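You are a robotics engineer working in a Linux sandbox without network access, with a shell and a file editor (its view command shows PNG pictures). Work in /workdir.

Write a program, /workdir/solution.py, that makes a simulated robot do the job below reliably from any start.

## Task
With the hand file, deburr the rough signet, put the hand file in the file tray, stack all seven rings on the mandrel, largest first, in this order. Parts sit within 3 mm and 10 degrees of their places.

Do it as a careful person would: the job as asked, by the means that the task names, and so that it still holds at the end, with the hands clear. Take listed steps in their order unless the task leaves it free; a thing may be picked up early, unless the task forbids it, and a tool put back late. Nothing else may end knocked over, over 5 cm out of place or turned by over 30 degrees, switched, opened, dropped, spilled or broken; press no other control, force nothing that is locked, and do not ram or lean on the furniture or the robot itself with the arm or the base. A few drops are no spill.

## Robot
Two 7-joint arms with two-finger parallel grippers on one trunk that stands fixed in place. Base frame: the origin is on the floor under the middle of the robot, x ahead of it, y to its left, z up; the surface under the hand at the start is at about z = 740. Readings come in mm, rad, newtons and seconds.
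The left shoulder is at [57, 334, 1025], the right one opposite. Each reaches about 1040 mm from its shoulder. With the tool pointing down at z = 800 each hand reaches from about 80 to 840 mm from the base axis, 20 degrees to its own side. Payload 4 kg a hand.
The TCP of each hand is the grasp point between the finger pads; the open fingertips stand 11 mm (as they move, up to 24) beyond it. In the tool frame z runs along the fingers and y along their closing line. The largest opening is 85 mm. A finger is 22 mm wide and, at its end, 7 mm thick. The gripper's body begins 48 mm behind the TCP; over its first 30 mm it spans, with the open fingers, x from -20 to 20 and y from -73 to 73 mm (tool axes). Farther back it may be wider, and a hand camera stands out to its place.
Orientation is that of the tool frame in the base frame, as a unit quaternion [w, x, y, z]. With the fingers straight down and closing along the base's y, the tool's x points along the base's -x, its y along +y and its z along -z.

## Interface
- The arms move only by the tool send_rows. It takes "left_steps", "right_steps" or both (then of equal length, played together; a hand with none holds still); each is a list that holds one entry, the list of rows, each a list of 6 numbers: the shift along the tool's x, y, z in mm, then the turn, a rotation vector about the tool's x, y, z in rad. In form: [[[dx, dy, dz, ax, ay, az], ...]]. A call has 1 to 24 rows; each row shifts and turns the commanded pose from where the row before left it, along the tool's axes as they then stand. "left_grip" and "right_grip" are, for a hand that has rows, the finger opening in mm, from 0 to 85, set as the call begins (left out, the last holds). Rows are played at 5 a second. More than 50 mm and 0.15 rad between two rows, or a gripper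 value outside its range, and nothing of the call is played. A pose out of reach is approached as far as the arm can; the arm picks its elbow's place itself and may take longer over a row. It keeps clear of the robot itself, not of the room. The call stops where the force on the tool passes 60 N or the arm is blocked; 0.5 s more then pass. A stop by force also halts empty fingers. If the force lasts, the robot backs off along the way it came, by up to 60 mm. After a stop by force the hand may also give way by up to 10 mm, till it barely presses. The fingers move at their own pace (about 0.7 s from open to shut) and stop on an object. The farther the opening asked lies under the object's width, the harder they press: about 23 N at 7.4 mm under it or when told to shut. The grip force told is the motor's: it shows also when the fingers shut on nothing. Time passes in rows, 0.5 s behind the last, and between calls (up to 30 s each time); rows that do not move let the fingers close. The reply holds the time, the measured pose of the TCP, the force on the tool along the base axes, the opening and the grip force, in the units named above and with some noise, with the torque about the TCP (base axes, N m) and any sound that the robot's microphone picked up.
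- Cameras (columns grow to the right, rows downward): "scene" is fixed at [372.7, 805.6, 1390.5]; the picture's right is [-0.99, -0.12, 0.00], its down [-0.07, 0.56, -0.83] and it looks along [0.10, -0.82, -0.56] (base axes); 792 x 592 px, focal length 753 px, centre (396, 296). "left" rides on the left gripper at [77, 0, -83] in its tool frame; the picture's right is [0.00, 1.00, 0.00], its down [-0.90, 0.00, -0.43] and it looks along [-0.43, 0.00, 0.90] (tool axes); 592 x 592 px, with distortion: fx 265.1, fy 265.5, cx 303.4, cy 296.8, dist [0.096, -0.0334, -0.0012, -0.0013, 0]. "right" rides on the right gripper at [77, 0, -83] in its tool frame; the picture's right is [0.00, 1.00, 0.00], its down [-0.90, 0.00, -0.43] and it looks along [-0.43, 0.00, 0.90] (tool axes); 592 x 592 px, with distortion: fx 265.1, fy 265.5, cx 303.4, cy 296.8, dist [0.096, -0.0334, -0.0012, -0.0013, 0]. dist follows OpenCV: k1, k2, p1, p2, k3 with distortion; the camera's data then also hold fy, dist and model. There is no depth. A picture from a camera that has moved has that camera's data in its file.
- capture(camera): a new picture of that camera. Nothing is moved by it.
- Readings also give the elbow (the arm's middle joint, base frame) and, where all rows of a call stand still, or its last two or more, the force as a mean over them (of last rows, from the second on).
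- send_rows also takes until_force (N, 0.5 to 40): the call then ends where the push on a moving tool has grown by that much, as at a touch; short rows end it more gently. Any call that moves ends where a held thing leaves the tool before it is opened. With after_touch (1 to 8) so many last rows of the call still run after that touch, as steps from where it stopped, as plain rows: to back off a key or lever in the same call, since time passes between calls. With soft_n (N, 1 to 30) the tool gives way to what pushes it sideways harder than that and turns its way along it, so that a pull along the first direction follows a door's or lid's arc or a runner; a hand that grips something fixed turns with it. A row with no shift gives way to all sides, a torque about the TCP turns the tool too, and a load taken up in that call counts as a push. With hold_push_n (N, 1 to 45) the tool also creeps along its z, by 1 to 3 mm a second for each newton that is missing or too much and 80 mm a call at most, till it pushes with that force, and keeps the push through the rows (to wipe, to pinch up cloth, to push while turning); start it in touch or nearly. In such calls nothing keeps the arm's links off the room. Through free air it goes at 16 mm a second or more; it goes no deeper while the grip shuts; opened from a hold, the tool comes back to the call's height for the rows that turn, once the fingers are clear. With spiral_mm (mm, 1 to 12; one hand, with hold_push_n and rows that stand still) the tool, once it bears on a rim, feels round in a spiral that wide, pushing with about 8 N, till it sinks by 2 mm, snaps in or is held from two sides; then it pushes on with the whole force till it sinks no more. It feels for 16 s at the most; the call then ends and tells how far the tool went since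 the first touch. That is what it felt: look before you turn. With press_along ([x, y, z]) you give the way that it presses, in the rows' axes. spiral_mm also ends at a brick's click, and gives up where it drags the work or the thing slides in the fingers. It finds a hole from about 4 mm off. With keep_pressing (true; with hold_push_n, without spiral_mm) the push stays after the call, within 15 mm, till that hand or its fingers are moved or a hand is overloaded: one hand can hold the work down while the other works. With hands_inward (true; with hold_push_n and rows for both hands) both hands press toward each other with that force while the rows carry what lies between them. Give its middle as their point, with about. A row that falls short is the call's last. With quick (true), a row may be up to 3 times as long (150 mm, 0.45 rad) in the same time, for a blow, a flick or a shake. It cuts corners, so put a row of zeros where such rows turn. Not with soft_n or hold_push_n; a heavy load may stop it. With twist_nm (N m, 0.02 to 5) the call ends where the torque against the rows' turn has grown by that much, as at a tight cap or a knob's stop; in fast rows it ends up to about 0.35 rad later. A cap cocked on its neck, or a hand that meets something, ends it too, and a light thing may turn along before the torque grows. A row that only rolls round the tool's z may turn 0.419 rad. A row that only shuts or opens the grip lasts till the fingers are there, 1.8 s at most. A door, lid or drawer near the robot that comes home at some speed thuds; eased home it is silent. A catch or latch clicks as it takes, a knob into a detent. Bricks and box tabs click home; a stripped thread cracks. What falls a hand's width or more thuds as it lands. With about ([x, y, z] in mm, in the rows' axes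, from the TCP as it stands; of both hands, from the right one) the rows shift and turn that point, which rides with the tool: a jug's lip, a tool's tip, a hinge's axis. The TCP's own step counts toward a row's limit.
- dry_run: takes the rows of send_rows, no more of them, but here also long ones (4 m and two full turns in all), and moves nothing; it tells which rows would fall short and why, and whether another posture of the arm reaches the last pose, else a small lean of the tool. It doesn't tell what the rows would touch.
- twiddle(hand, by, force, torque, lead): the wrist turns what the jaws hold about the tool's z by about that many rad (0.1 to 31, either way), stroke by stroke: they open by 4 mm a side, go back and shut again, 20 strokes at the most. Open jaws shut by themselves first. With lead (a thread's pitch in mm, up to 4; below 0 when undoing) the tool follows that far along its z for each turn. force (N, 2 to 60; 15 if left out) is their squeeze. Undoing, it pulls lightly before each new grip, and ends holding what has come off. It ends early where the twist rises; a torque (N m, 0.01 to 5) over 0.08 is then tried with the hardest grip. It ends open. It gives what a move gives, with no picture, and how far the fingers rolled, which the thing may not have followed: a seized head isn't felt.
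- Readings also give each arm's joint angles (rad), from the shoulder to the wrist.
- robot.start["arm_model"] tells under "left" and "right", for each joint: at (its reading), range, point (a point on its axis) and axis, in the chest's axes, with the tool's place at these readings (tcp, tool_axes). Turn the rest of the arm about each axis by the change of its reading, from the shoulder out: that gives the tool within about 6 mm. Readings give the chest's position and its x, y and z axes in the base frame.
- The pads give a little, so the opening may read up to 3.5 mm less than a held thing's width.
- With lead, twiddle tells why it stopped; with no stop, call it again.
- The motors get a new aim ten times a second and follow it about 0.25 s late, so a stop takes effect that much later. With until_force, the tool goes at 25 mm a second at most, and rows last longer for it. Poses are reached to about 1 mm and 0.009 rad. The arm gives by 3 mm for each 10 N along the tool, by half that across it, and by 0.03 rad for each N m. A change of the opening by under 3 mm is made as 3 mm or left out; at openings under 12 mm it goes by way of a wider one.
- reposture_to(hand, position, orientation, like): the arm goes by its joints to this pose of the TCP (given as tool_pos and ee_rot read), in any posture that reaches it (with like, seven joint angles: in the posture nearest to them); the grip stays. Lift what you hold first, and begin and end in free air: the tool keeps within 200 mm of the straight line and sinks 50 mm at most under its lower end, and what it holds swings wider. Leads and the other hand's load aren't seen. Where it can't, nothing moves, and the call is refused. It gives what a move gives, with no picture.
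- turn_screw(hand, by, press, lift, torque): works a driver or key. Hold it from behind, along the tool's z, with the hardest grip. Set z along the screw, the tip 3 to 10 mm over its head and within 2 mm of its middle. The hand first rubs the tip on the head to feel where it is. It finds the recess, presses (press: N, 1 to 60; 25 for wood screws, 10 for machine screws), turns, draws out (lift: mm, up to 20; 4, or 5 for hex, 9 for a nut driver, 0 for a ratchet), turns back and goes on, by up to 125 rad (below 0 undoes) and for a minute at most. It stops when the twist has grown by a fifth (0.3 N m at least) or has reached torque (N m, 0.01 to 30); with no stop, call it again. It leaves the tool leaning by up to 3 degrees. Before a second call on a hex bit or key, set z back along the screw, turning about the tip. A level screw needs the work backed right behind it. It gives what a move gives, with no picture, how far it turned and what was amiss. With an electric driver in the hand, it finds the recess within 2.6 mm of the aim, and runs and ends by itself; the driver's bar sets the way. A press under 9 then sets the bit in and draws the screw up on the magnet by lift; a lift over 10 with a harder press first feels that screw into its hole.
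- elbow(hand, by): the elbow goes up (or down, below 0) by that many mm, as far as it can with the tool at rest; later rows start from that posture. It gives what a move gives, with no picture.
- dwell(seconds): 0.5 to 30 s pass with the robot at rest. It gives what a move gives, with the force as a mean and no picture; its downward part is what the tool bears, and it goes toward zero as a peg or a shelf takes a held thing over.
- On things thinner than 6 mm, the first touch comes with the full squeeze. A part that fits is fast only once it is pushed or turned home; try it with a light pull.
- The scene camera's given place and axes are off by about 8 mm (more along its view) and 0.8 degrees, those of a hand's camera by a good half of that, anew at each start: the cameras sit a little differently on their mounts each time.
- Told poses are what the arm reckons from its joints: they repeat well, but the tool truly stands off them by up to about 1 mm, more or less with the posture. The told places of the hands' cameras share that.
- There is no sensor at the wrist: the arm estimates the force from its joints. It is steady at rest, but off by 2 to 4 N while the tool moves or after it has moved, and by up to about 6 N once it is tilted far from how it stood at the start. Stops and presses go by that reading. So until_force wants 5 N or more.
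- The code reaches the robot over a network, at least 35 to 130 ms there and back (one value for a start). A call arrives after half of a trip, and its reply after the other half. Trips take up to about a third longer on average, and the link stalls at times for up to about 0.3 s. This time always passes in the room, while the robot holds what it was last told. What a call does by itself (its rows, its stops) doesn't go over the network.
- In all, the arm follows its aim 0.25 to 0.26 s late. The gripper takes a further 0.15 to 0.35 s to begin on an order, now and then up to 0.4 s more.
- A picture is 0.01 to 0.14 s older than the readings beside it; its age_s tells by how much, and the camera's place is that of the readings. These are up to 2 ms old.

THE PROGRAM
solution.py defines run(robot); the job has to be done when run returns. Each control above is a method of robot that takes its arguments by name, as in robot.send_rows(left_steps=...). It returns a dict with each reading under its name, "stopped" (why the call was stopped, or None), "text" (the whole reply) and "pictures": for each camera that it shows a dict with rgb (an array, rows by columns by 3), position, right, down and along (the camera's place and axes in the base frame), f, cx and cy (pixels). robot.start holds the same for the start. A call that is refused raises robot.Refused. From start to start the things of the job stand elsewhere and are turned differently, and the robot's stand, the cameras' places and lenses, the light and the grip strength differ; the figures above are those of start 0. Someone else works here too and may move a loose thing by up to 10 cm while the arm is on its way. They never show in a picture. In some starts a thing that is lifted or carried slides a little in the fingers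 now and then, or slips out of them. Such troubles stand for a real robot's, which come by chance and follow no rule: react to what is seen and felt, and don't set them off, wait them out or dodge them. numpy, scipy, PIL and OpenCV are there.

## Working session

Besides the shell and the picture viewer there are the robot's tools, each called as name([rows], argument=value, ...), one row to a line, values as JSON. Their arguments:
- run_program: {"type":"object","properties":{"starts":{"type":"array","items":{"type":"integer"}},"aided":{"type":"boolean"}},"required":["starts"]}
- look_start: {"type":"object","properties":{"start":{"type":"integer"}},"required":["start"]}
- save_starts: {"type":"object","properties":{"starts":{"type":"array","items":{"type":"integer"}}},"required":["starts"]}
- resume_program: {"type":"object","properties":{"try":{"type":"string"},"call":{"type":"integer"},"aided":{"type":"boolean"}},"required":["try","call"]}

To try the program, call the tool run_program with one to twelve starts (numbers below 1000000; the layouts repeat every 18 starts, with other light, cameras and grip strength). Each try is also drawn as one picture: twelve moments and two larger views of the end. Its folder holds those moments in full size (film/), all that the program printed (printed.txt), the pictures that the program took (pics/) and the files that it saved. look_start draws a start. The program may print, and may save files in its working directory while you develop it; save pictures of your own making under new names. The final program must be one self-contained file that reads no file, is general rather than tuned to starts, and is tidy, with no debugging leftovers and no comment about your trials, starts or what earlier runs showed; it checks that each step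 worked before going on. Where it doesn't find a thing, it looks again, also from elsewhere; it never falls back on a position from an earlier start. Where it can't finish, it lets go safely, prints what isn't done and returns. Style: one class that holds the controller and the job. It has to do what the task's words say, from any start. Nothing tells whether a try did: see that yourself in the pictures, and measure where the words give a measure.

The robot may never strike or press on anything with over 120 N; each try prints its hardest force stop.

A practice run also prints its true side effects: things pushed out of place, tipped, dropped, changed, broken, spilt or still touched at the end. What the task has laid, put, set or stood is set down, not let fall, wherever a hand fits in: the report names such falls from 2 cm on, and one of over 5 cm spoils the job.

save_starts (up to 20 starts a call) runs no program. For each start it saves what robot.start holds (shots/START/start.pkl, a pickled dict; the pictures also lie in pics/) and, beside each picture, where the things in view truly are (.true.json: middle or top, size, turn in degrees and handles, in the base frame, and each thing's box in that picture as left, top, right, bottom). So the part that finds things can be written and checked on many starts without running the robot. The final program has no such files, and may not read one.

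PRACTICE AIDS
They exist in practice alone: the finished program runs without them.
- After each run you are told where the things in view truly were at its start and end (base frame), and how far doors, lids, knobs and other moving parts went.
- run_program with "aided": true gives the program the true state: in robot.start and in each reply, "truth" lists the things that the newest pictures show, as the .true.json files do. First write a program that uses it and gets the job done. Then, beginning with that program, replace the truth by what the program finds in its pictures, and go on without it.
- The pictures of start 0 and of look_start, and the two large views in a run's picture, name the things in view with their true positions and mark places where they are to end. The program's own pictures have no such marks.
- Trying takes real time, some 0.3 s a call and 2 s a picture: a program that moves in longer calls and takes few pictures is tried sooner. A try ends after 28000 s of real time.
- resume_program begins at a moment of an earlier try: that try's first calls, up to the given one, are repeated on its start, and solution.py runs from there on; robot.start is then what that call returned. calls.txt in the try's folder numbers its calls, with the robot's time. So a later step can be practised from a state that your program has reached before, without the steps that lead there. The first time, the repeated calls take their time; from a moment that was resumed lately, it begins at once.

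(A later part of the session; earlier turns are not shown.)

```bash
cd /workdir; python3 -c "
import json,glob
for s in range(18):
    seen={}
    for c in ['scene','left','right']:
        for t in json.load(open(f'shots/{s}/pics/000_{c}.true.json'))['things']:
            k=(t['name'],tuple(t.get('centre',t.get('top'))))
            seen[k]=t
    print('---',s, json.load(open(f'shots/{s}/pics/000_scene.json'))['position'])
    for k,t in seen.items(): print('  ',k,t.get('size'),t.get('yaw'),t.get('foot_top_z'))
"
python3 -c "
from PIL import Image
for c in ['scene']:
  for part in range(3):
    W=Image.new('RGB',(792*2,592*3))
    for i in range(6):
        W.paste(Image.open(f'shots/{part*6+i}/pics/000_{c}.png'),(792*(i%2),592*(i//2)))
    W.save(f'/tmp/m_{c}{part}.png')
"
```

```text
--- 0 [372.7, 805.6, 1390.5]
   ('hand file', (629.0, -117.0, 748.0)) [203.0, 17.0, 17.0] -138.0 [740.0, 757.0]
   ('rough signet', (664.0, 37.0, 745.0)) [24.0, 23.0, 11.0] 29.0 [740.0, 751.0]
   ('file tray', (380.0, 40.0, 744.0)) [242.0, 62.0] -90.0 None
   ('filigree ring', (596.0, 136.0, 745.0)) [27.0, 27.0, 11.0] 130.0 [740.0, 751.0]
   ('filigree ring', (534.0, 32.0, 745.0)) [26.0, 25.0, 11.0] -98.0 [740.0, 751.0]
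   ('filigree ring', (555.0, 230.0, 745.0)) [23.0, 22.0, 11.0] 15.0 [740.0, 751.0]
   ('plain band', (557.0, 279.0, 745.0)) [21.0, 20.0, 10.0] -51.0 [740.0, 750.0]
   ('filigree ring', (601.0, 311.0, 745.0)) [20.0, 19.0, 11.0] -15.0 [740.0, 751.0]
   ('filigree ring', (608.0, 185.0, 745.0)) [18.0, 18.0, 10.0] -68.0 [740.0, 750.0]
   ('brooch case', (470.0, 365.0, 754.0)) [50.0, 50.0, 28.0] -84.0 [740.0, 768.0]
   ('file tray', (380.0, 40.0, 747.0)) [254.0, 74.0, 14.0] -90.0 [740.0, 754.0]
   ('casket lid', (525.0, -325.0, 756.0)) [118.0, 82.0, 32.0] -2.0 [740.0, 772.0]
   ('tin', (570.0, 365.0, 752.0)) [47.0, 47.0, 24.0] -90.0 [740.0, 764.0]
   ('teal box lid flap', (510.0, 439.0, 741.0)) None None None
--- 1 [275.6, 548.0, 1580.6]
   ('hand file', (537.0, -212.0, 748.0)) [203.0, 17.0, 17.0] -63.0 [740.0, 757.0]
   ('rough signet', (463.0, 95.0, 745.0)) [24.0, 23.0, 11.0] -141.0 [740.0, 751.0]
   ('file tray', (380.0, -60.0, 744.0)) [242.0, 62.0] -90.0 None
   ('filigree ring', (651.0, -26.0, 745.0)) [27.0, 27.0, 11.0] -111.0 [740.0, 751.0]
   ('filigree ring', (531.0, 103.0, 745.0)) [26.0, 25.0, 11.0] -110.0 [740.0, 751.0]
   ('filigree ring', (602.0, 99.0, 745.0)) [23.0, 22.0, 11.0] 173.0 [740.0, 751.0]
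   ('plain band', (487.0, 141.0, 745.0)) [21.0, 20.0, 10.0] -92.0 [740.0, 750.0]
   ('filigree ring', (560.0, 21.0, 745.0)) [20.0, 19.0, 11.0] -94.0 [740.0, 751.0]
   ('filigree ring', (648.0, -150.0, 745.0)) [18.0, 18.0, 10.0] 43.0 [740.0, 750.0]
   ('brooch case', (470.0, 265.0, 754.0)) [50.0, 50.0, 28.0] -84.0 [740.0, 768.0]
   ('file tray', (380.0, -60.0, 747.0)) [254.0, 74.0, 14.0] -90.0 [740.0, 754.0]
   ('tin', (570.0, 265.0, 752.0)) [47.0, 47.0, 24.0] -90.0 [740.0, 764.0]
   ('teal box lid flap', (510.0, 339.0, 741.0)) None None None
   ('casket lid', (525.0, -425.0, 756.0)) [118.0, 82.0, 32.0] -2.0 [740.0, 772.0]
--- 2 [285.5, 759.9, 1833.5]
   ('hand file', (537.0, -173.0, 748.0)) [203.0, 17.0, 17.0] -164.0 [740.0, 757.0]
   ('rough signet', (350.0, 134.0, 745.0)) [24.0, 23.0, 11.0] 168.0 [740.0, 751.0]
   ('file tray', (380.0, -110.0, 744.0)) [242.0, 62.0] -90.0 None
   ('filigree ring', (487.0, -252.0, 745.0)) [27.0, 27.0, 11.0] 13.0 [740.0, 751.0]
   ('filigree ring', (608.0, -6.0, 745.0)) [26.0, 25.0, 11.0] 64.0 [740.0, 751.0]
   ('filigree ring', (541.0, 2.0, 745.0)) [23.0, 22.0, 11.0] -121.0 [740.0, 751.0]
   ('plain band', (657.0, -82.0, 745.0)) [21.0, 20.0, 10.0] -32.0 [740.0, 750.0]
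   ('filigree ring', (567.0, 86.0, 745.0)) [20.0, 19.0, 11.0] -30.0 [740.0, 751.0]
   ('filigree ring', (663.0, -1.0, 745.0)) [18.0, 18.0, 10.0] 43.0 [740.0, 750.0]
   ('brooch case', (470.0, 215.0, 754.0)) [50.0, 50.0, 28.0] -84.0 [740.0, 768.0]
   ('tin', (570.0, 215.0, 752.0)) [47.0, 47.0, 24.0] -90.0 [740.0, 764.0]
   ('teal box lid flap', (510.0, 289.0, 741.0)) None None None
   ('teal box lid', (510.0, 390.0, 741.0)) None None None
   ('file tray', (380.0, -110.0, 747.0)) [254.0, 74.0, 14.0] -90.0 [740.0, 754.0]
   ('teal box left lid wing', (629.0, 387.0, 741.0)) None None None
   ('teal box right lid wing', (391.0, 387.0, 741.0)) None None None
--- 3 [346.0, -519.6, 1596.7]
   ('hand file', (742.0, -142.0, 748.0)) [203.0, 17.0, 17.0] 59.0 [740.0, 757.0]
   ('rough signet', (625.0, -152.0, 745.0)) [24.0, 23.0, 11.0] 3.0 [740.0, 751.0]
   ('file tray', (489.0, -73.0, 744.0)) [242.0, 62.0] -73.0 None
   ('filigree ring', (731.0, 117.0, 745.0)) [27.0, 27.0, 11.0] -35.0 [740.0, 751.0]
   ('filigree ring', (749.0, 42.0, 745.0)) [26.0, 25.0, 11.0] 93.0 [740.0, 751.0]
   ('filigree ring', (437.0, 136.0, 745.0)) [23.0, 22.0, 11.0] 73.0 [740.0, 751.0]
   ('plain band', (567.0, 162.0, 745.0)) [21.0, 20.0, 10.0] -86.0 [740.0, 750.0]
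   ('filigree ring', (621.0, 68.0, 745.0)) [20.0, 19.0, 11.0] 44.0 [740.0, 751.0]
   ('filigree ring', (457.0, 183.0, 745.0)) [18.0, 18.0, 10.0] -19.0 [740.0, 750.0]
   ('brooch case', (570.0, 265.0, 754.0)) [50.0, 50.0, 28.0] -84.0 [740.0, 768.0]
   ('file tray', (489.0, -73.0, 747.0)) [254.0, 74.0, 14.0] -73.0 [740.0, 754.0]
   ('tin', (670.0, 265.0, 752.0)) [47.0, 47.0, 24.0] -90.0 [740.0, 764.0]
   ('teal box lid flap', (610.0, 339.0, 741.0)) None None None
   ('teal box right lid wing', (491.0, 437.0, 741.0)) None None None
--- 4 [294.8, -585.8, 1491.2]
   ('hand file', (484.0, -176.0, 748.0)) [203.0, 17.0, 17.0] -7.0 [740.0, 757.0]
   ('rough signet', (458.0, 32.0, 745.0)) [24.0, 23.0, 11.0] 52.0 [740.0, 751.0]
   ('file tray', (376.0, 34.0, 744.0)) [242.0, 62.0] 94.0 None
   ('filigree ring', (611.0, 195.0, 745.0)) [27.0, 27.0, 11.0] -19.0 [740.0, 751.0]
   ('filigree ring', (566.0, 35.0, 745.0)) [26.0, 25.0, 11.0] -155.0 [740.0, 751.0]
   ('filigree ring', (653.0, 18.0, 745.0)) [23.0, 22.0, 11.0] 36.0 [740.0, 751.0]
   ('plain band', (616.0, -127.0, 745.0)) [21.0, 20.0, 10.0] 4.0 [740.0, 750.0]
   ('filigree ring', (684.0, 94.0, 745.0)) [20.0, 19.0, 11.0] -90.0 [740.0, 751.0]
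   ('filigree ring', (623.0, 83.0, 745.0)) [18.0, 18.0, 10.0] -53.0 [740.0, 750.0]
   ('brooch case', (470.0, 265.0, 754.0)) [50.0, 50.0, 28.0] -84.0 [740.0, 768.0]
   ('tin', (570.0, 265.0, 752.0)) [47.0, 47.0, 24.0] -90.0 [740.0, 764.0]
   ('teal box lid flap', (510.0, 339.0, 741.0)) None None None
   ('teal box lid', (510.0, 440.0, 741.0)) None None None
   ('file tray', (376.0, 34.0, 747.0)) [254.0, 74.0, 14.0] 94.0 [740.0, 754.0]
   ('teal box right lid wing', (391.0, 437.0, 741.0)) None None None
   ('teal box left lid wing', (630.0, 437.0, 741.0)) None None None
--- 5 [312.3, -729.0, 1526.1]
   ('hand file', (521.0, -273.0, 748.0)) [203.0, 17.0, 17.0] -87.0 [740.0, 757.0]
   ('rough signet', (687.0, 119.0, 745.0)) [24.0, 23.0, 11.0] 86.0 [740.0, 751.0]
   ('file tray', (380.0, -110.0, 744.0)) [242.0, 62.0] -90.0 None
   ('filigree ring', (526.0, -14.0, 745.0)) [27.0, 27.0, 11.0] 77.0 [740.0, 751.0]
   ('filigree ring', (587.0, -260.0, 745.0)) [26.0, 25.0, 11.0] -116.0 [740.0, 751.0]
   ('filigree ring', (650.0, -4.0, 745.0)) [23.0, 22.0, 11.0] -120.0 [740.0, 751.0]
   ('plain band', (591.0, 31.0, 745.0)) [21.0, 20.0, 10.0] -33.0 [740.0, 750.0]
   ('filigree ring', (659.0, -62.0, 745.0)) [20.0, 19.0, 11.0] 114.0 [740.0, 751.0]
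   ('filigree ring', (635.0, 106.0, 745.0)) [18.0, 18.0, 10.0] -49.0 [740.0, 750.0]
   ('brooch case', (470.0, 215.0, 754.0)) [50.0, 50.0, 28.0] -84.0 [740.0, 768.0]
   ('file tray', (380.0, -110.0, 747.0)) [254.0, 74.0, 14.0] -90.0 [740.0, 754.0]
   ('tin', (570.0, 215.0, 752.0)) [47.0, 47.0, 24.0] -90.0 [740.0, 764.0]
   ('teal box lid flap', (510.0, 289.0, 741.0)) None None None
   ('teal box right lid wing', (391.0, 387.0, 741.0)) None None None
--- 6 [22.5, 892.1, 1578.6]
   ('hand file', (655.0, -219.0, 748.0)) [203.0, 17.0, 17.0] -64.0 [740.0, 757.0]
   ('rough signet', (675.0, 25.0, 745.0)) [24.0, 23.0, 11.0] -88.0 [740.0, 751.0]
   ('file tray', (398.0, 3.0, 744.0)) [242.0, 62.0] -124.0 None
   ('filigree ring', (661.0, -54.0, 745.0)) [27.0, 27.0, 11.0] 47.0 [740.0, 751.0]
   ('filigree ring', (364.0, 216.0, 745.0)) [26.0, 25.0, 11.0] -76.0 [740.0, 751.0]
   ('filigree ring', (729.0, 88.0, 745.0)) [23.0, 22.0, 11.0] 162.0 [740.0, 751.0]
   ('plain band', (596.0, 197.0, 745.0)) [21.0, 20.0, 10.0] -155.0 [740.0, 750.0]
   ('filigree ring', (574.0, 77.0, 745.0)) [20.0, 19.0, 11.0] 159.0 [740.0, 751.0]
   ('filigree ring', (568.0, -125.0, 745.0)) [18.0, 18.0, 10.0] 154.0 [740.0, 750.0]
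   ('brooch case', (470.0, 265.0, 754.0)) [50.0, 50.0, 28.0] -84.0 [740.0, 768.0]
   ('tin', (570.0, 265.0, 752.0)) [47.0, 47.0, 24.0] -90.0 [740.0, 764.0]
   ('teal box lid flap', (510.0, 339.0, 741.0)) None None None
   ('teal box lid', (510.0, 440.0, 741.0)) None None None
   ('teal box right lid wing', (391.0, 437.0, 741.0)) None None None
   ('file tray', (398.0, 3.0, 747.0)) [254.0, 74.0, 14.0] -124.0 [740.0, 754.0]
   ('teal box left lid wing', (630.0, 437.0, 741.0)) None None None
--- 7 [149.0, 707.0, 1362.8]
   ('hand file', (567.0, -85.0, 748.0)) [203.0, 17.0, 17.0] -179.0 [740.0, 757.0]
   ('rough signet', (496.0, -134.0, 745.0)) [24.0, 23.0, 11.0] 66.0 [740.0, 751.0]
   ('file tray', (380.0, -10.0, 744.0)) [242.0, 62.0] -90.0 None
   ('filigree ring', (468.0, 124.0, 745.0)) [27.0, 27.0, 11.0] -32.0 [740.0, 751.0]
   ('filigree ring', (495.0, 234.0, 745.0)) [26.0, 25.0, 11.0] 132.0 [740.0, 751.0]
   ('filigree ring', (644.0, 116.0, 745.0)) [23.0, 22.0, 11.0] 65.0 [740.0, 751.0]
   ('plain band', (541.0, -28.0, 745.0)) [21.0, 20.0, 10.0] -91.0 [740.0, 750.0]
   ('filigree ring', (425.0, 184.0, 745.0)) [20.0, 19.0, 11.0] 79.0 [740.0, 751.0]
   ('filigree ring', (596.0, 163.0, 745.0)) [18.0, 18.0, 10.0] -90.0 [740.0, 750.0]
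   ('brooch case', (470.0, 315.0, 754.0)) [50.0, 50.0, 28.0] -84.0 [740.0, 768.0]
   ('file tray', (380.0, -10.0, 747.0)) [254.0, 74.0, 14.0] -90.0 [740.0, 754.0]
   ('tin', (570.0, 315.0, 752.0)) [47.0, 47.0, 24.0] -90.0 [740.0, 764.0]
   ('teal box lid flap', (510.0, 389.0, 741.0)) None None None
   ('casket lid', (525.0, -375.0, 756.0)) [118.0, 82.0, 32.0] -2.0 [740.0, 772.0]
--- 8 [301.7, -745.3, 1466.5]
   ('hand file', (641.0, -298.0, 748.0)) [203.0, 17.0, 17.0] -139.0 [740.0, 757.0]
   ('rough signet', (659.0, 27.0, 745.0)) [24.0, 23.0, 11.0] 14.0 [740.0, 751.0]
   ('file tray', (430.0, -160.0, 744.0)) [242.0, 62.0] -90.0 None
   ('filigree ring', (709.0, -61.0, 745.0)) [27.0, 27.0, 11.0] -26.0 [740.0, 751.0]
   ('filigree ring', (655.0, -33.0, 745.0)) [26.0, 25.0, 11.0] 36.0 [740.0, 751.0]
   ('filigree ring', (709.0, -113.0, 745.0)) [23.0, 22.0, 11.0] -81.0 [740.0, 751.0]
   ('plain band', (703.0, 53.0, 745.0)) [21.0, 20.0, 10.0] 68.0 [740.0, 750.0]
   ('filigree ring', (428.0, 20.0, 745.0)) [20.0, 19.0, 11.0] 95.0 [740.0, 751.0]
   ('filigree ring', (625.0, 68.0, 745.0)) [18.0, 18.0, 10.0] 67.0 [740.0, 750.0]
   ('file tray', (430.0, -160.0, 747.0)) [254.0, 74.0, 14.0] -90.0 [740.0, 754.0]
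   ('brooch case', (520.0, 165.0, 754.0)) [50.0, 50.0, 28.0] -84.0 [740.0, 768.0]
   ('tin', (620.0, 165.0, 752.0)) [47.0, 47.0, 24.0] -90.0 [740.0, 764.0]
   ('teal box lid flap', (560.0, 239.0, 741.0)) None None None
   ('teal box right lid wing', (441.0, 337.0, 741.0)) None None None
--- 9 [417.2, -502.0, 1537.6]
   ('hand file', (636.0, -61.0, 748.0)) [203.0, 17.0, 17.0] 149.0 [740.0, 757.0]
   ('rough signet', (597.0, 234.0, 745.0)) [24.0, 23.0, 11.0] 140.0 [740.0, 751.0]
   ('file tray', (480.0, 40.0, 744.0)) [242.0, 62.0] -90.0 None
   ('filigree ring', (544.0, 239.0, 745.0)) [27.0, 27.0, 11.0] -82.0 [740.0, 751.0]
   ('filigree ring', (732.0, 119.0, 745.0)) [26.0, 25.0, 11.0] 87.0 [740.0, 751.0]
   ('filigree ring', (754.0, 164.0, 745.0)) [23.0, 22.0, 11.0] -37.0 [740.0, 751.0]
   ('plain band', (737.0, 263.0, 745.0)) [21.0, 20.0, 10.0] -143.0 [740.0, 750.0]
   ('filigree ring', (557.0, 159.0, 745.0)) [20.0, 19.0, 11.0] 25.0 [740.0, 751.0]
   ('filigree ring', (651.0, 259.0, 745.0)) [18.0, 18.0, 10.0] -121.0 [740.0, 750.0]
   ('brooch case', (570.0, 365.0, 754.0)) [50.0, 50.0, 28.0] -84.0 [740.0, 768.0]
   ('tin', (670.0, 365.0, 752.0)) [47.0, 47.0, 24.0] -90.0 [740.0, 764.0]
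   ('teal box lid flap', (610.0, 439.0, 741.0)) None None None
   ('file tray', (480.0, 40.0, 747.0)) [254.0, 74.0, 14.0] -90.0 [740.0, 754.0]
   ('teal box right lid wing', (491.0, 537.0, 741.0)) None None None
   ('teal box lid', (610.0, 540.0, 741.0)) None None None
--- 10 [183.9, 672.0, 1893.3]
   ('hand file', (656.0, -158.0, 748.0)) [203.0, 17.0, 17.0] -3.0 [740.0, 757.0]
   ('rough signet', (517.0, -126.0, 745.0)) [24.0, 23.0, 11.0] -150.0 [740.0, 751.0]
   ('file tray', (430.0, -60.0, 744.0)) [242.0, 62.0] -90.0 None
   ('filigree ring', (723.0, -93.0, 745.0)) [27.0, 27.0, 11.0] 71.0 [740.0, 751.0]
   ('filigree ring', (544.0, 160.0, 745.0)) [26.0, 25.0, 11.0] -159.0 [740.0, 751.0]
   ('filigree ring', (510.0, 108.0, 745.0)) [23.0, 22.0, 11.0] 139.0 [740.0, 751.0]
   ('plain band', (474.0, 172.0, 745.0)) [21.0, 20.0, 10.0] -96.0 [740.0, 750.0]
   ('filigree ring', (721.0, -5.0, 745.0)) [20.0, 19.0, 11.0] 40.0 [740.0, 751.0]
   ('filigree ring', (623.0, 88.0, 745.0)) [18.0, 18.0, 10.0] -64.0 [740.0, 750.0]
   ('file tray', (430.0, -60.0, 747.0)) [254.0, 74.0, 14.0] -90.0 [740.0, 754.0]
   ('brooch case', (520.0, 265.0, 754.0)) [50.0, 50.0, 28.0] -84.0 [740.0, 768.0]
--- 11 [346.5, -742.5, 1545.9]
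   ('hand file', (710.0, -284.0, 748.0)) [203.0, 17.0, 17.0] -64.0 [740.0, 757.0]
   ('rough signet', (652.0, -56.0, 745.0)) [24.0, 23.0, 11.0] -73.0 [740.0, 751.0]
   ('file tray', (430.0, -160.0, 744.0)) [242.0, 62.0] -90.0 None
   ('filigree ring', (534.0, 0.0, 745.0)) [27.0, 27.0, 11.0] 143.0 [740.0, 751.0]
   ('filigree ring', (731.0, -96.0, 745.0)) [26.0, 25.0, 11.0] -110.0 [740.0, 751.0]
   ('filigree ring', (622.0, -205.0, 745.0)) [23.0, 22.0, 11.0] 146.0 [740.0, 751.0]
   ('plain band', (743.0, -6.0, 745.0)) [21.0, 20.0, 10.0] 25.0 [740.0, 750.0]
   ('filigree ring', (733.0, 93.0, 745.0)) [20.0, 19.0, 11.0] -149.0 [740.0, 751.0]
   ('filigree ring', (588.0, -263.0, 745.0)) [18.0, 18.0, 10.0] 109.0 [740.0, 750.0]
   ('file tray', (430.0, -160.0, 747.0)) [254.0, 74.0, 14.0] -90.0 [740.0, 754.0]
   ('casket lid', (575.0, -525.0, 756.0)) [118.0, 82.0, 32.0] -2.0 [740.0, 772.0]
   ('brooch case', (520.0, 165.0, 754.0)) [50.0, 50.0, 28.0] -84.0 [740.0, 768.0]
--- 12 [135.1, 571.5, 1462.1]
   ('hand file', (634.0, -178.0, 748.0)) [203.0, 17.0, 17.0] -16.0 [740.0, 757.0]
   ('rough signet', (531.0, 115.0, 745.0)) [24.0, 23.0, 11.0] -36.0 [740.0, 751.0]
   ('file tray', (384.0, -21.0, 744.0)) [242.0, 62.0] -71.0 None
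   ('filigree ring', (533.0, -74.0, 745.0)) [27.0, 27.0, 11.0] -14.0 [740.0, 751.0]
   ('filigree ring', (625.0, 72.0, 745.0)) [26.0, 25.0, 11.0] 169.0 [740.0, 751.0]
   ('filigree ring', (615.0, -101.0, 745.0)) [23.0, 22.0, 11.0] 37.0 [740.0, 751.0]
   ('plain band', (481.0, -201.0, 745.0)) [21.0, 20.0, 10.0] -11.0 [740.0, 750.0]
   ('filigree ring', (386.0, 140.0, 745.0)) [20.0, 19.0, 11.0] 150.0 [740.0, 751.0]
   ('filigree ring', (587.0, 161.0, 745.0)) [18.0, 18.0, 10.0] 59.0 [740.0, 750.0]
   ('file tray', (384.0, -21.0, 747.0)) [254.0, 74.0, 14.0] -71.0 [740.0, 754.0]
   ('casket lid', (525.0, -425.0, 756.0)) [118.0, 82.0, 32.0] -2.0 [740.0, 772.0]
   ('brooch case', (470.0, 265.0, 754.0)) [50.0, 50.0, 28.0] -84.0 [740.0, 768.0]
--- 13 [250.5, -661.9, 1476.4]
   ('hand file', (643.0, -175.0, 748.0)) [203.0, 17.0, 17.0] -178.0 [740.0, 757.0]
   ('rough signet', (687.0, 41.0, 745.0)) [24.0, 23.0, 11.0] 166.0 [740.0, 751.0]
   ('file tray', (430.0, -110.0, 744.0)) [242.0, 62.0] -90.0 None
   ('filigree ring', (566.0, -237.0, 745.0)) [27.0, 27.0, 11.0] 106.0 [740.0, 751.0]
   ('filigree ring', (515.0, 119.0, 745.0)) [26.0, 25.0, 11.0] 115.0 [740.0, 751.0]
   ('filigree ring', (593.0, 42.0, 745.0)) [23.0, 22.0, 11.0] -88.0 [740.0, 751.0]
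   ('plain band', (737.0, -102.0, 745.0)) [21.0, 20.0, 10.0] 121.0 [740.0, 750.0]
   ('filigree ring', (633.0, -23.0, 745.0)) [20.0, 19.0, 11.0] 35.0 [740.0, 751.0]
   ('filigree ring', (526.0, 66.0, 745.0)) [18.0, 18.0, 10.0] 62.0 [740.0, 750.0]
   ('brooch case', (520.0, 215.0, 754.0)) [50.0, 50.0, 28.0] -84.0 [740.0, 768.0]
   ('tin', (620.0, 215.0, 752.0)) [47.0, 47.0, 24.0] -90.0 [740.0, 764.0]
   ('teal box lid flap', (560.0, 289.0, 741.0)) None None None
   ('file tray', (430.0, -110.0, 747.0)) [254.0, 74.0, 14.0] -90.0 [740.0, 754.0]
   ('teal box right lid wing', (441.0, 387.0, 741.0)) None None None
   ('teal box lid', (560.0, 390.0, 741.0)) None None None
--- 14 [152.9, 450.8, 1543.4]
   ('hand file', (544.0, -238.0, 748.0)) [203.0, 17.0, 17.0] -50.0 [740.0, 757.0]
   ('rough signet', (659.0, 3.0, 745.0)) [24.0, 23.0, 11.0] 45.0 [740.0, 751.0]
   ('file tray', (380.0, -110.0, 744.0)) [242.0, 62.0] -90.0 None
   ('filigree ring', (422.0, 51.0, 745.0)) [27.0, 27.0, 11.0] 169.0 [740.0, 751.0]
   ('filigree ring', (511.0, -19.0, 745.0)) [26.0, 25.0, 11.0] 145.0 [740.0, 751.0]
   ('filigree ring', (347.0, 116.0, 745.0)) [23.0, 22.0, 11.0] 137.0 [740.0, 751.0]
   ('plain band', (666.0, 105.0, 745.0)) [21.0, 20.0, 10.0] -68.0 [740.0, 750.0]
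   ('filigree ring', (602.0, 5.0, 745.0)) [20.0, 19.0, 11.0] 29.0 [740.0, 751.0]
   ('filigree ring', (692.0, -118.0, 745.0)) [18.0, 18.0, 10.0] 136.0 [740.0, 750.0]
   ('file tray', (380.0, -110.0, 747.0)) [254.0, 74.0, 14.0] -90.0 [740.0, 754.0]
   ('brooch case', (470.0, 215.0, 754.0)) [50.0, 50.0, 28.0] -84.0 [740.0, 768.0]
   ('casket lid', (525.0, -475.0, 756.0)) [118.0, 82.0, 32.0] -2.0 [740.0, 772.0]
--- 15 [66.8, 689.2, 1375.1]
   ('hand file', (670.0, -22.0, 748.0)) [203.0, 17.0, 17.0] 43.0 [740.0, 757.0]
   ('rough signet', (687.0, 238.0, 745.0)) [24.0, 23.0, 11.0] 21.0 [740.0, 751.0]
   ('file tray', (430.0, 90.0, 744.0)) [242.0, 62.0] -90.0 None
   ('filigree ring', (699.0, 91.0, 745.0)) [27.0, 27.0, 11.0] 29.0 [740.0, 751.0]
   ('filigree ring', (612.0, 258.0, 745.0)) [26.0, 25.0, 11.0] 39.0 [740.0, 751.0]
   ('filigree ring', (698.0, 304.0, 745.0)) [23.0, 22.0, 11.0] 97.0 [740.0, 751.0]
   ('plain band', (537.0, 16.0, 745.0)) [21.0, 20.0, 10.0] -16.0 [740.0, 750.0]
   ('filigree ring', (413.0, 318.0, 745.0)) [20.0, 19.0, 11.0] -47.0 [740.0, 751.0]
   ('filigree ring', (748.0, 221.0, 745.0)) [18.0, 18.0, 10.0] -78.0 [740.0, 750.0]
   ('brooch case', (520.0, 415.0, 754.0)) [50.0, 50.0, 28.0] -84.0 [740.0, 768.0]
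   ('file tray', (430.0, 90.0, 747.0)) [254.0, 74.0, 14.0] -90.0 [740.0, 754.0]
   ('tin', (620.0, 415.0, 752.0)) [47.0, 47.0, 24.0] -90.0 [740.0, 764.0]
   ('casket lid', (575.0, -275.0, 756.0)) [118.0, 82.0, 32.0] -2.0 [740.0, 772.0]
   ('teal box lid flap', (560.0, 489.0, 741.0)) None None None
   ('velvet liner', (570.0, -388.0, 754.0)) [108.0, 72.0, 28.0] 1.0 [740.0, 768.0]
--- 16 [231.2, -546.3, 1562.4]
   ('hand file', (660.0, 2.0, 748.0)) [203.0, 17.0, 17.0] 87.0 [740.0, 757.0]
   ('rough signet', (402.0, 120.0, 745.0)) [24.0, 23.0, 11.0] -23.0 [740.0, 751.0]
   ('file tray', (395.0, -98.0, 744.0)) [242.0, 62.0] 103.0 None
   ('filigree ring', (501.0, -118.0, 745.0)) [27.0, 27.0, 11.0] -177.0 [740.0, 751.0]
   ('filigree ring', (552.0, -94.0, 745.0)) [26.0, 25.0, 11.0] 71.0 [740.0, 751.0]
   ('filigree ring', (547.0, 84.0, 745.0)) [23.0, 22.0, 11.0] 41.0 [740.0, 751.0]
   ('plain band', (479.0, 117.0, 745.0)) [21.0, 20.0, 10.0] 35.0 [740.0, 750.0]
   ('filigree ring', (639.0, -148.0, 745.0)) [20.0, 19.0, 11.0] 19.0 [740.0, 751.0]
   ('filigree ring', (599.0, -119.0, 745.0)) [18.0, 18.0, 10.0] 85.0 [740.0, 750.0]
   ('brooch case', (470.0, 265.0, 754.0)) [50.0, 50.0, 28.0] -84.0 [740.0, 768.0]
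   ('file tray', (395.0, -98.0, 747.0)) [254.0, 74.0, 14.0] 103.0 [740.0, 754.0]
   ('tin', (570.0, 265.0, 752.0)) [47.0, 47.0, 24.0] -90.0 [740.0, 764.0]
   ('teal box lid flap', (510.0, 339.0, 741.0)) None None None
   ('teal box right lid wing', (391.0, 437.0, 741.0)) None None None
   ('teal box lid', (510.0, 440.0, 741.0)) None None None
--- 17 [175.7, -677.7, 1416.0]
   ('hand file', (585.0, -151.0, 748.0)) [203.0, 17.0, 17.0] -94.0 [740.0, 757.0]
   ('rough signet', (609.0, 93.0, 745.0)) [24.0, 23.0, 11.0] -64.0 [740.0, 751.0]
   ('file tray', (430.0, -110.0, 744.0)) [242.0, 62.0] -90.0 None
   ('filigree ring', (667.0, 93.0, 745.0)) [27.0, 27.0, 11.0] 18.0 [740.0, 751.0]
   ('filigree ring', (426.0, 105.0, 745.0)) [26.0, 25.0, 11.0] -140.0 [740.0, 751.0]
   ('filigree ring', (559.0, 50.0, 745.0)) [23.0, 22.0, 11.0] -102.0 [740.0, 751.0]
   ('plain band', (670.0, -170.0, 745.0)) [21.0, 20.0, 10.0] 143.0 [740.0, 750.0]
   ('filigree ring', (613.0, 21.0, 745.0)) [20.0, 19.0, 11.0] -144.0 [740.0, 751.0]
   ('filigree ring', (698.0, -238.0, 745.0)) [18.0, 18.0, 10.0] 110.0 [740.0, 750.0]
   ('file tray', (430.0, -110.0, 747.0)) [254.0, 74.0, 14.0] -90.0 [740.0, 754.0]
   ('brooch case', (520.0, 215.0, 754.0)) [50.0, 50.0, 28.0] -84.0 [740.0, 768.0]
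   ('tin', (620.0, 215.0, 752.0)) [47.0, 47.0, 24.0] -90.0 [740.0, 764.0]
   ('teal box lid flap', (560.0, 289.0, 741.0)) None None None
```

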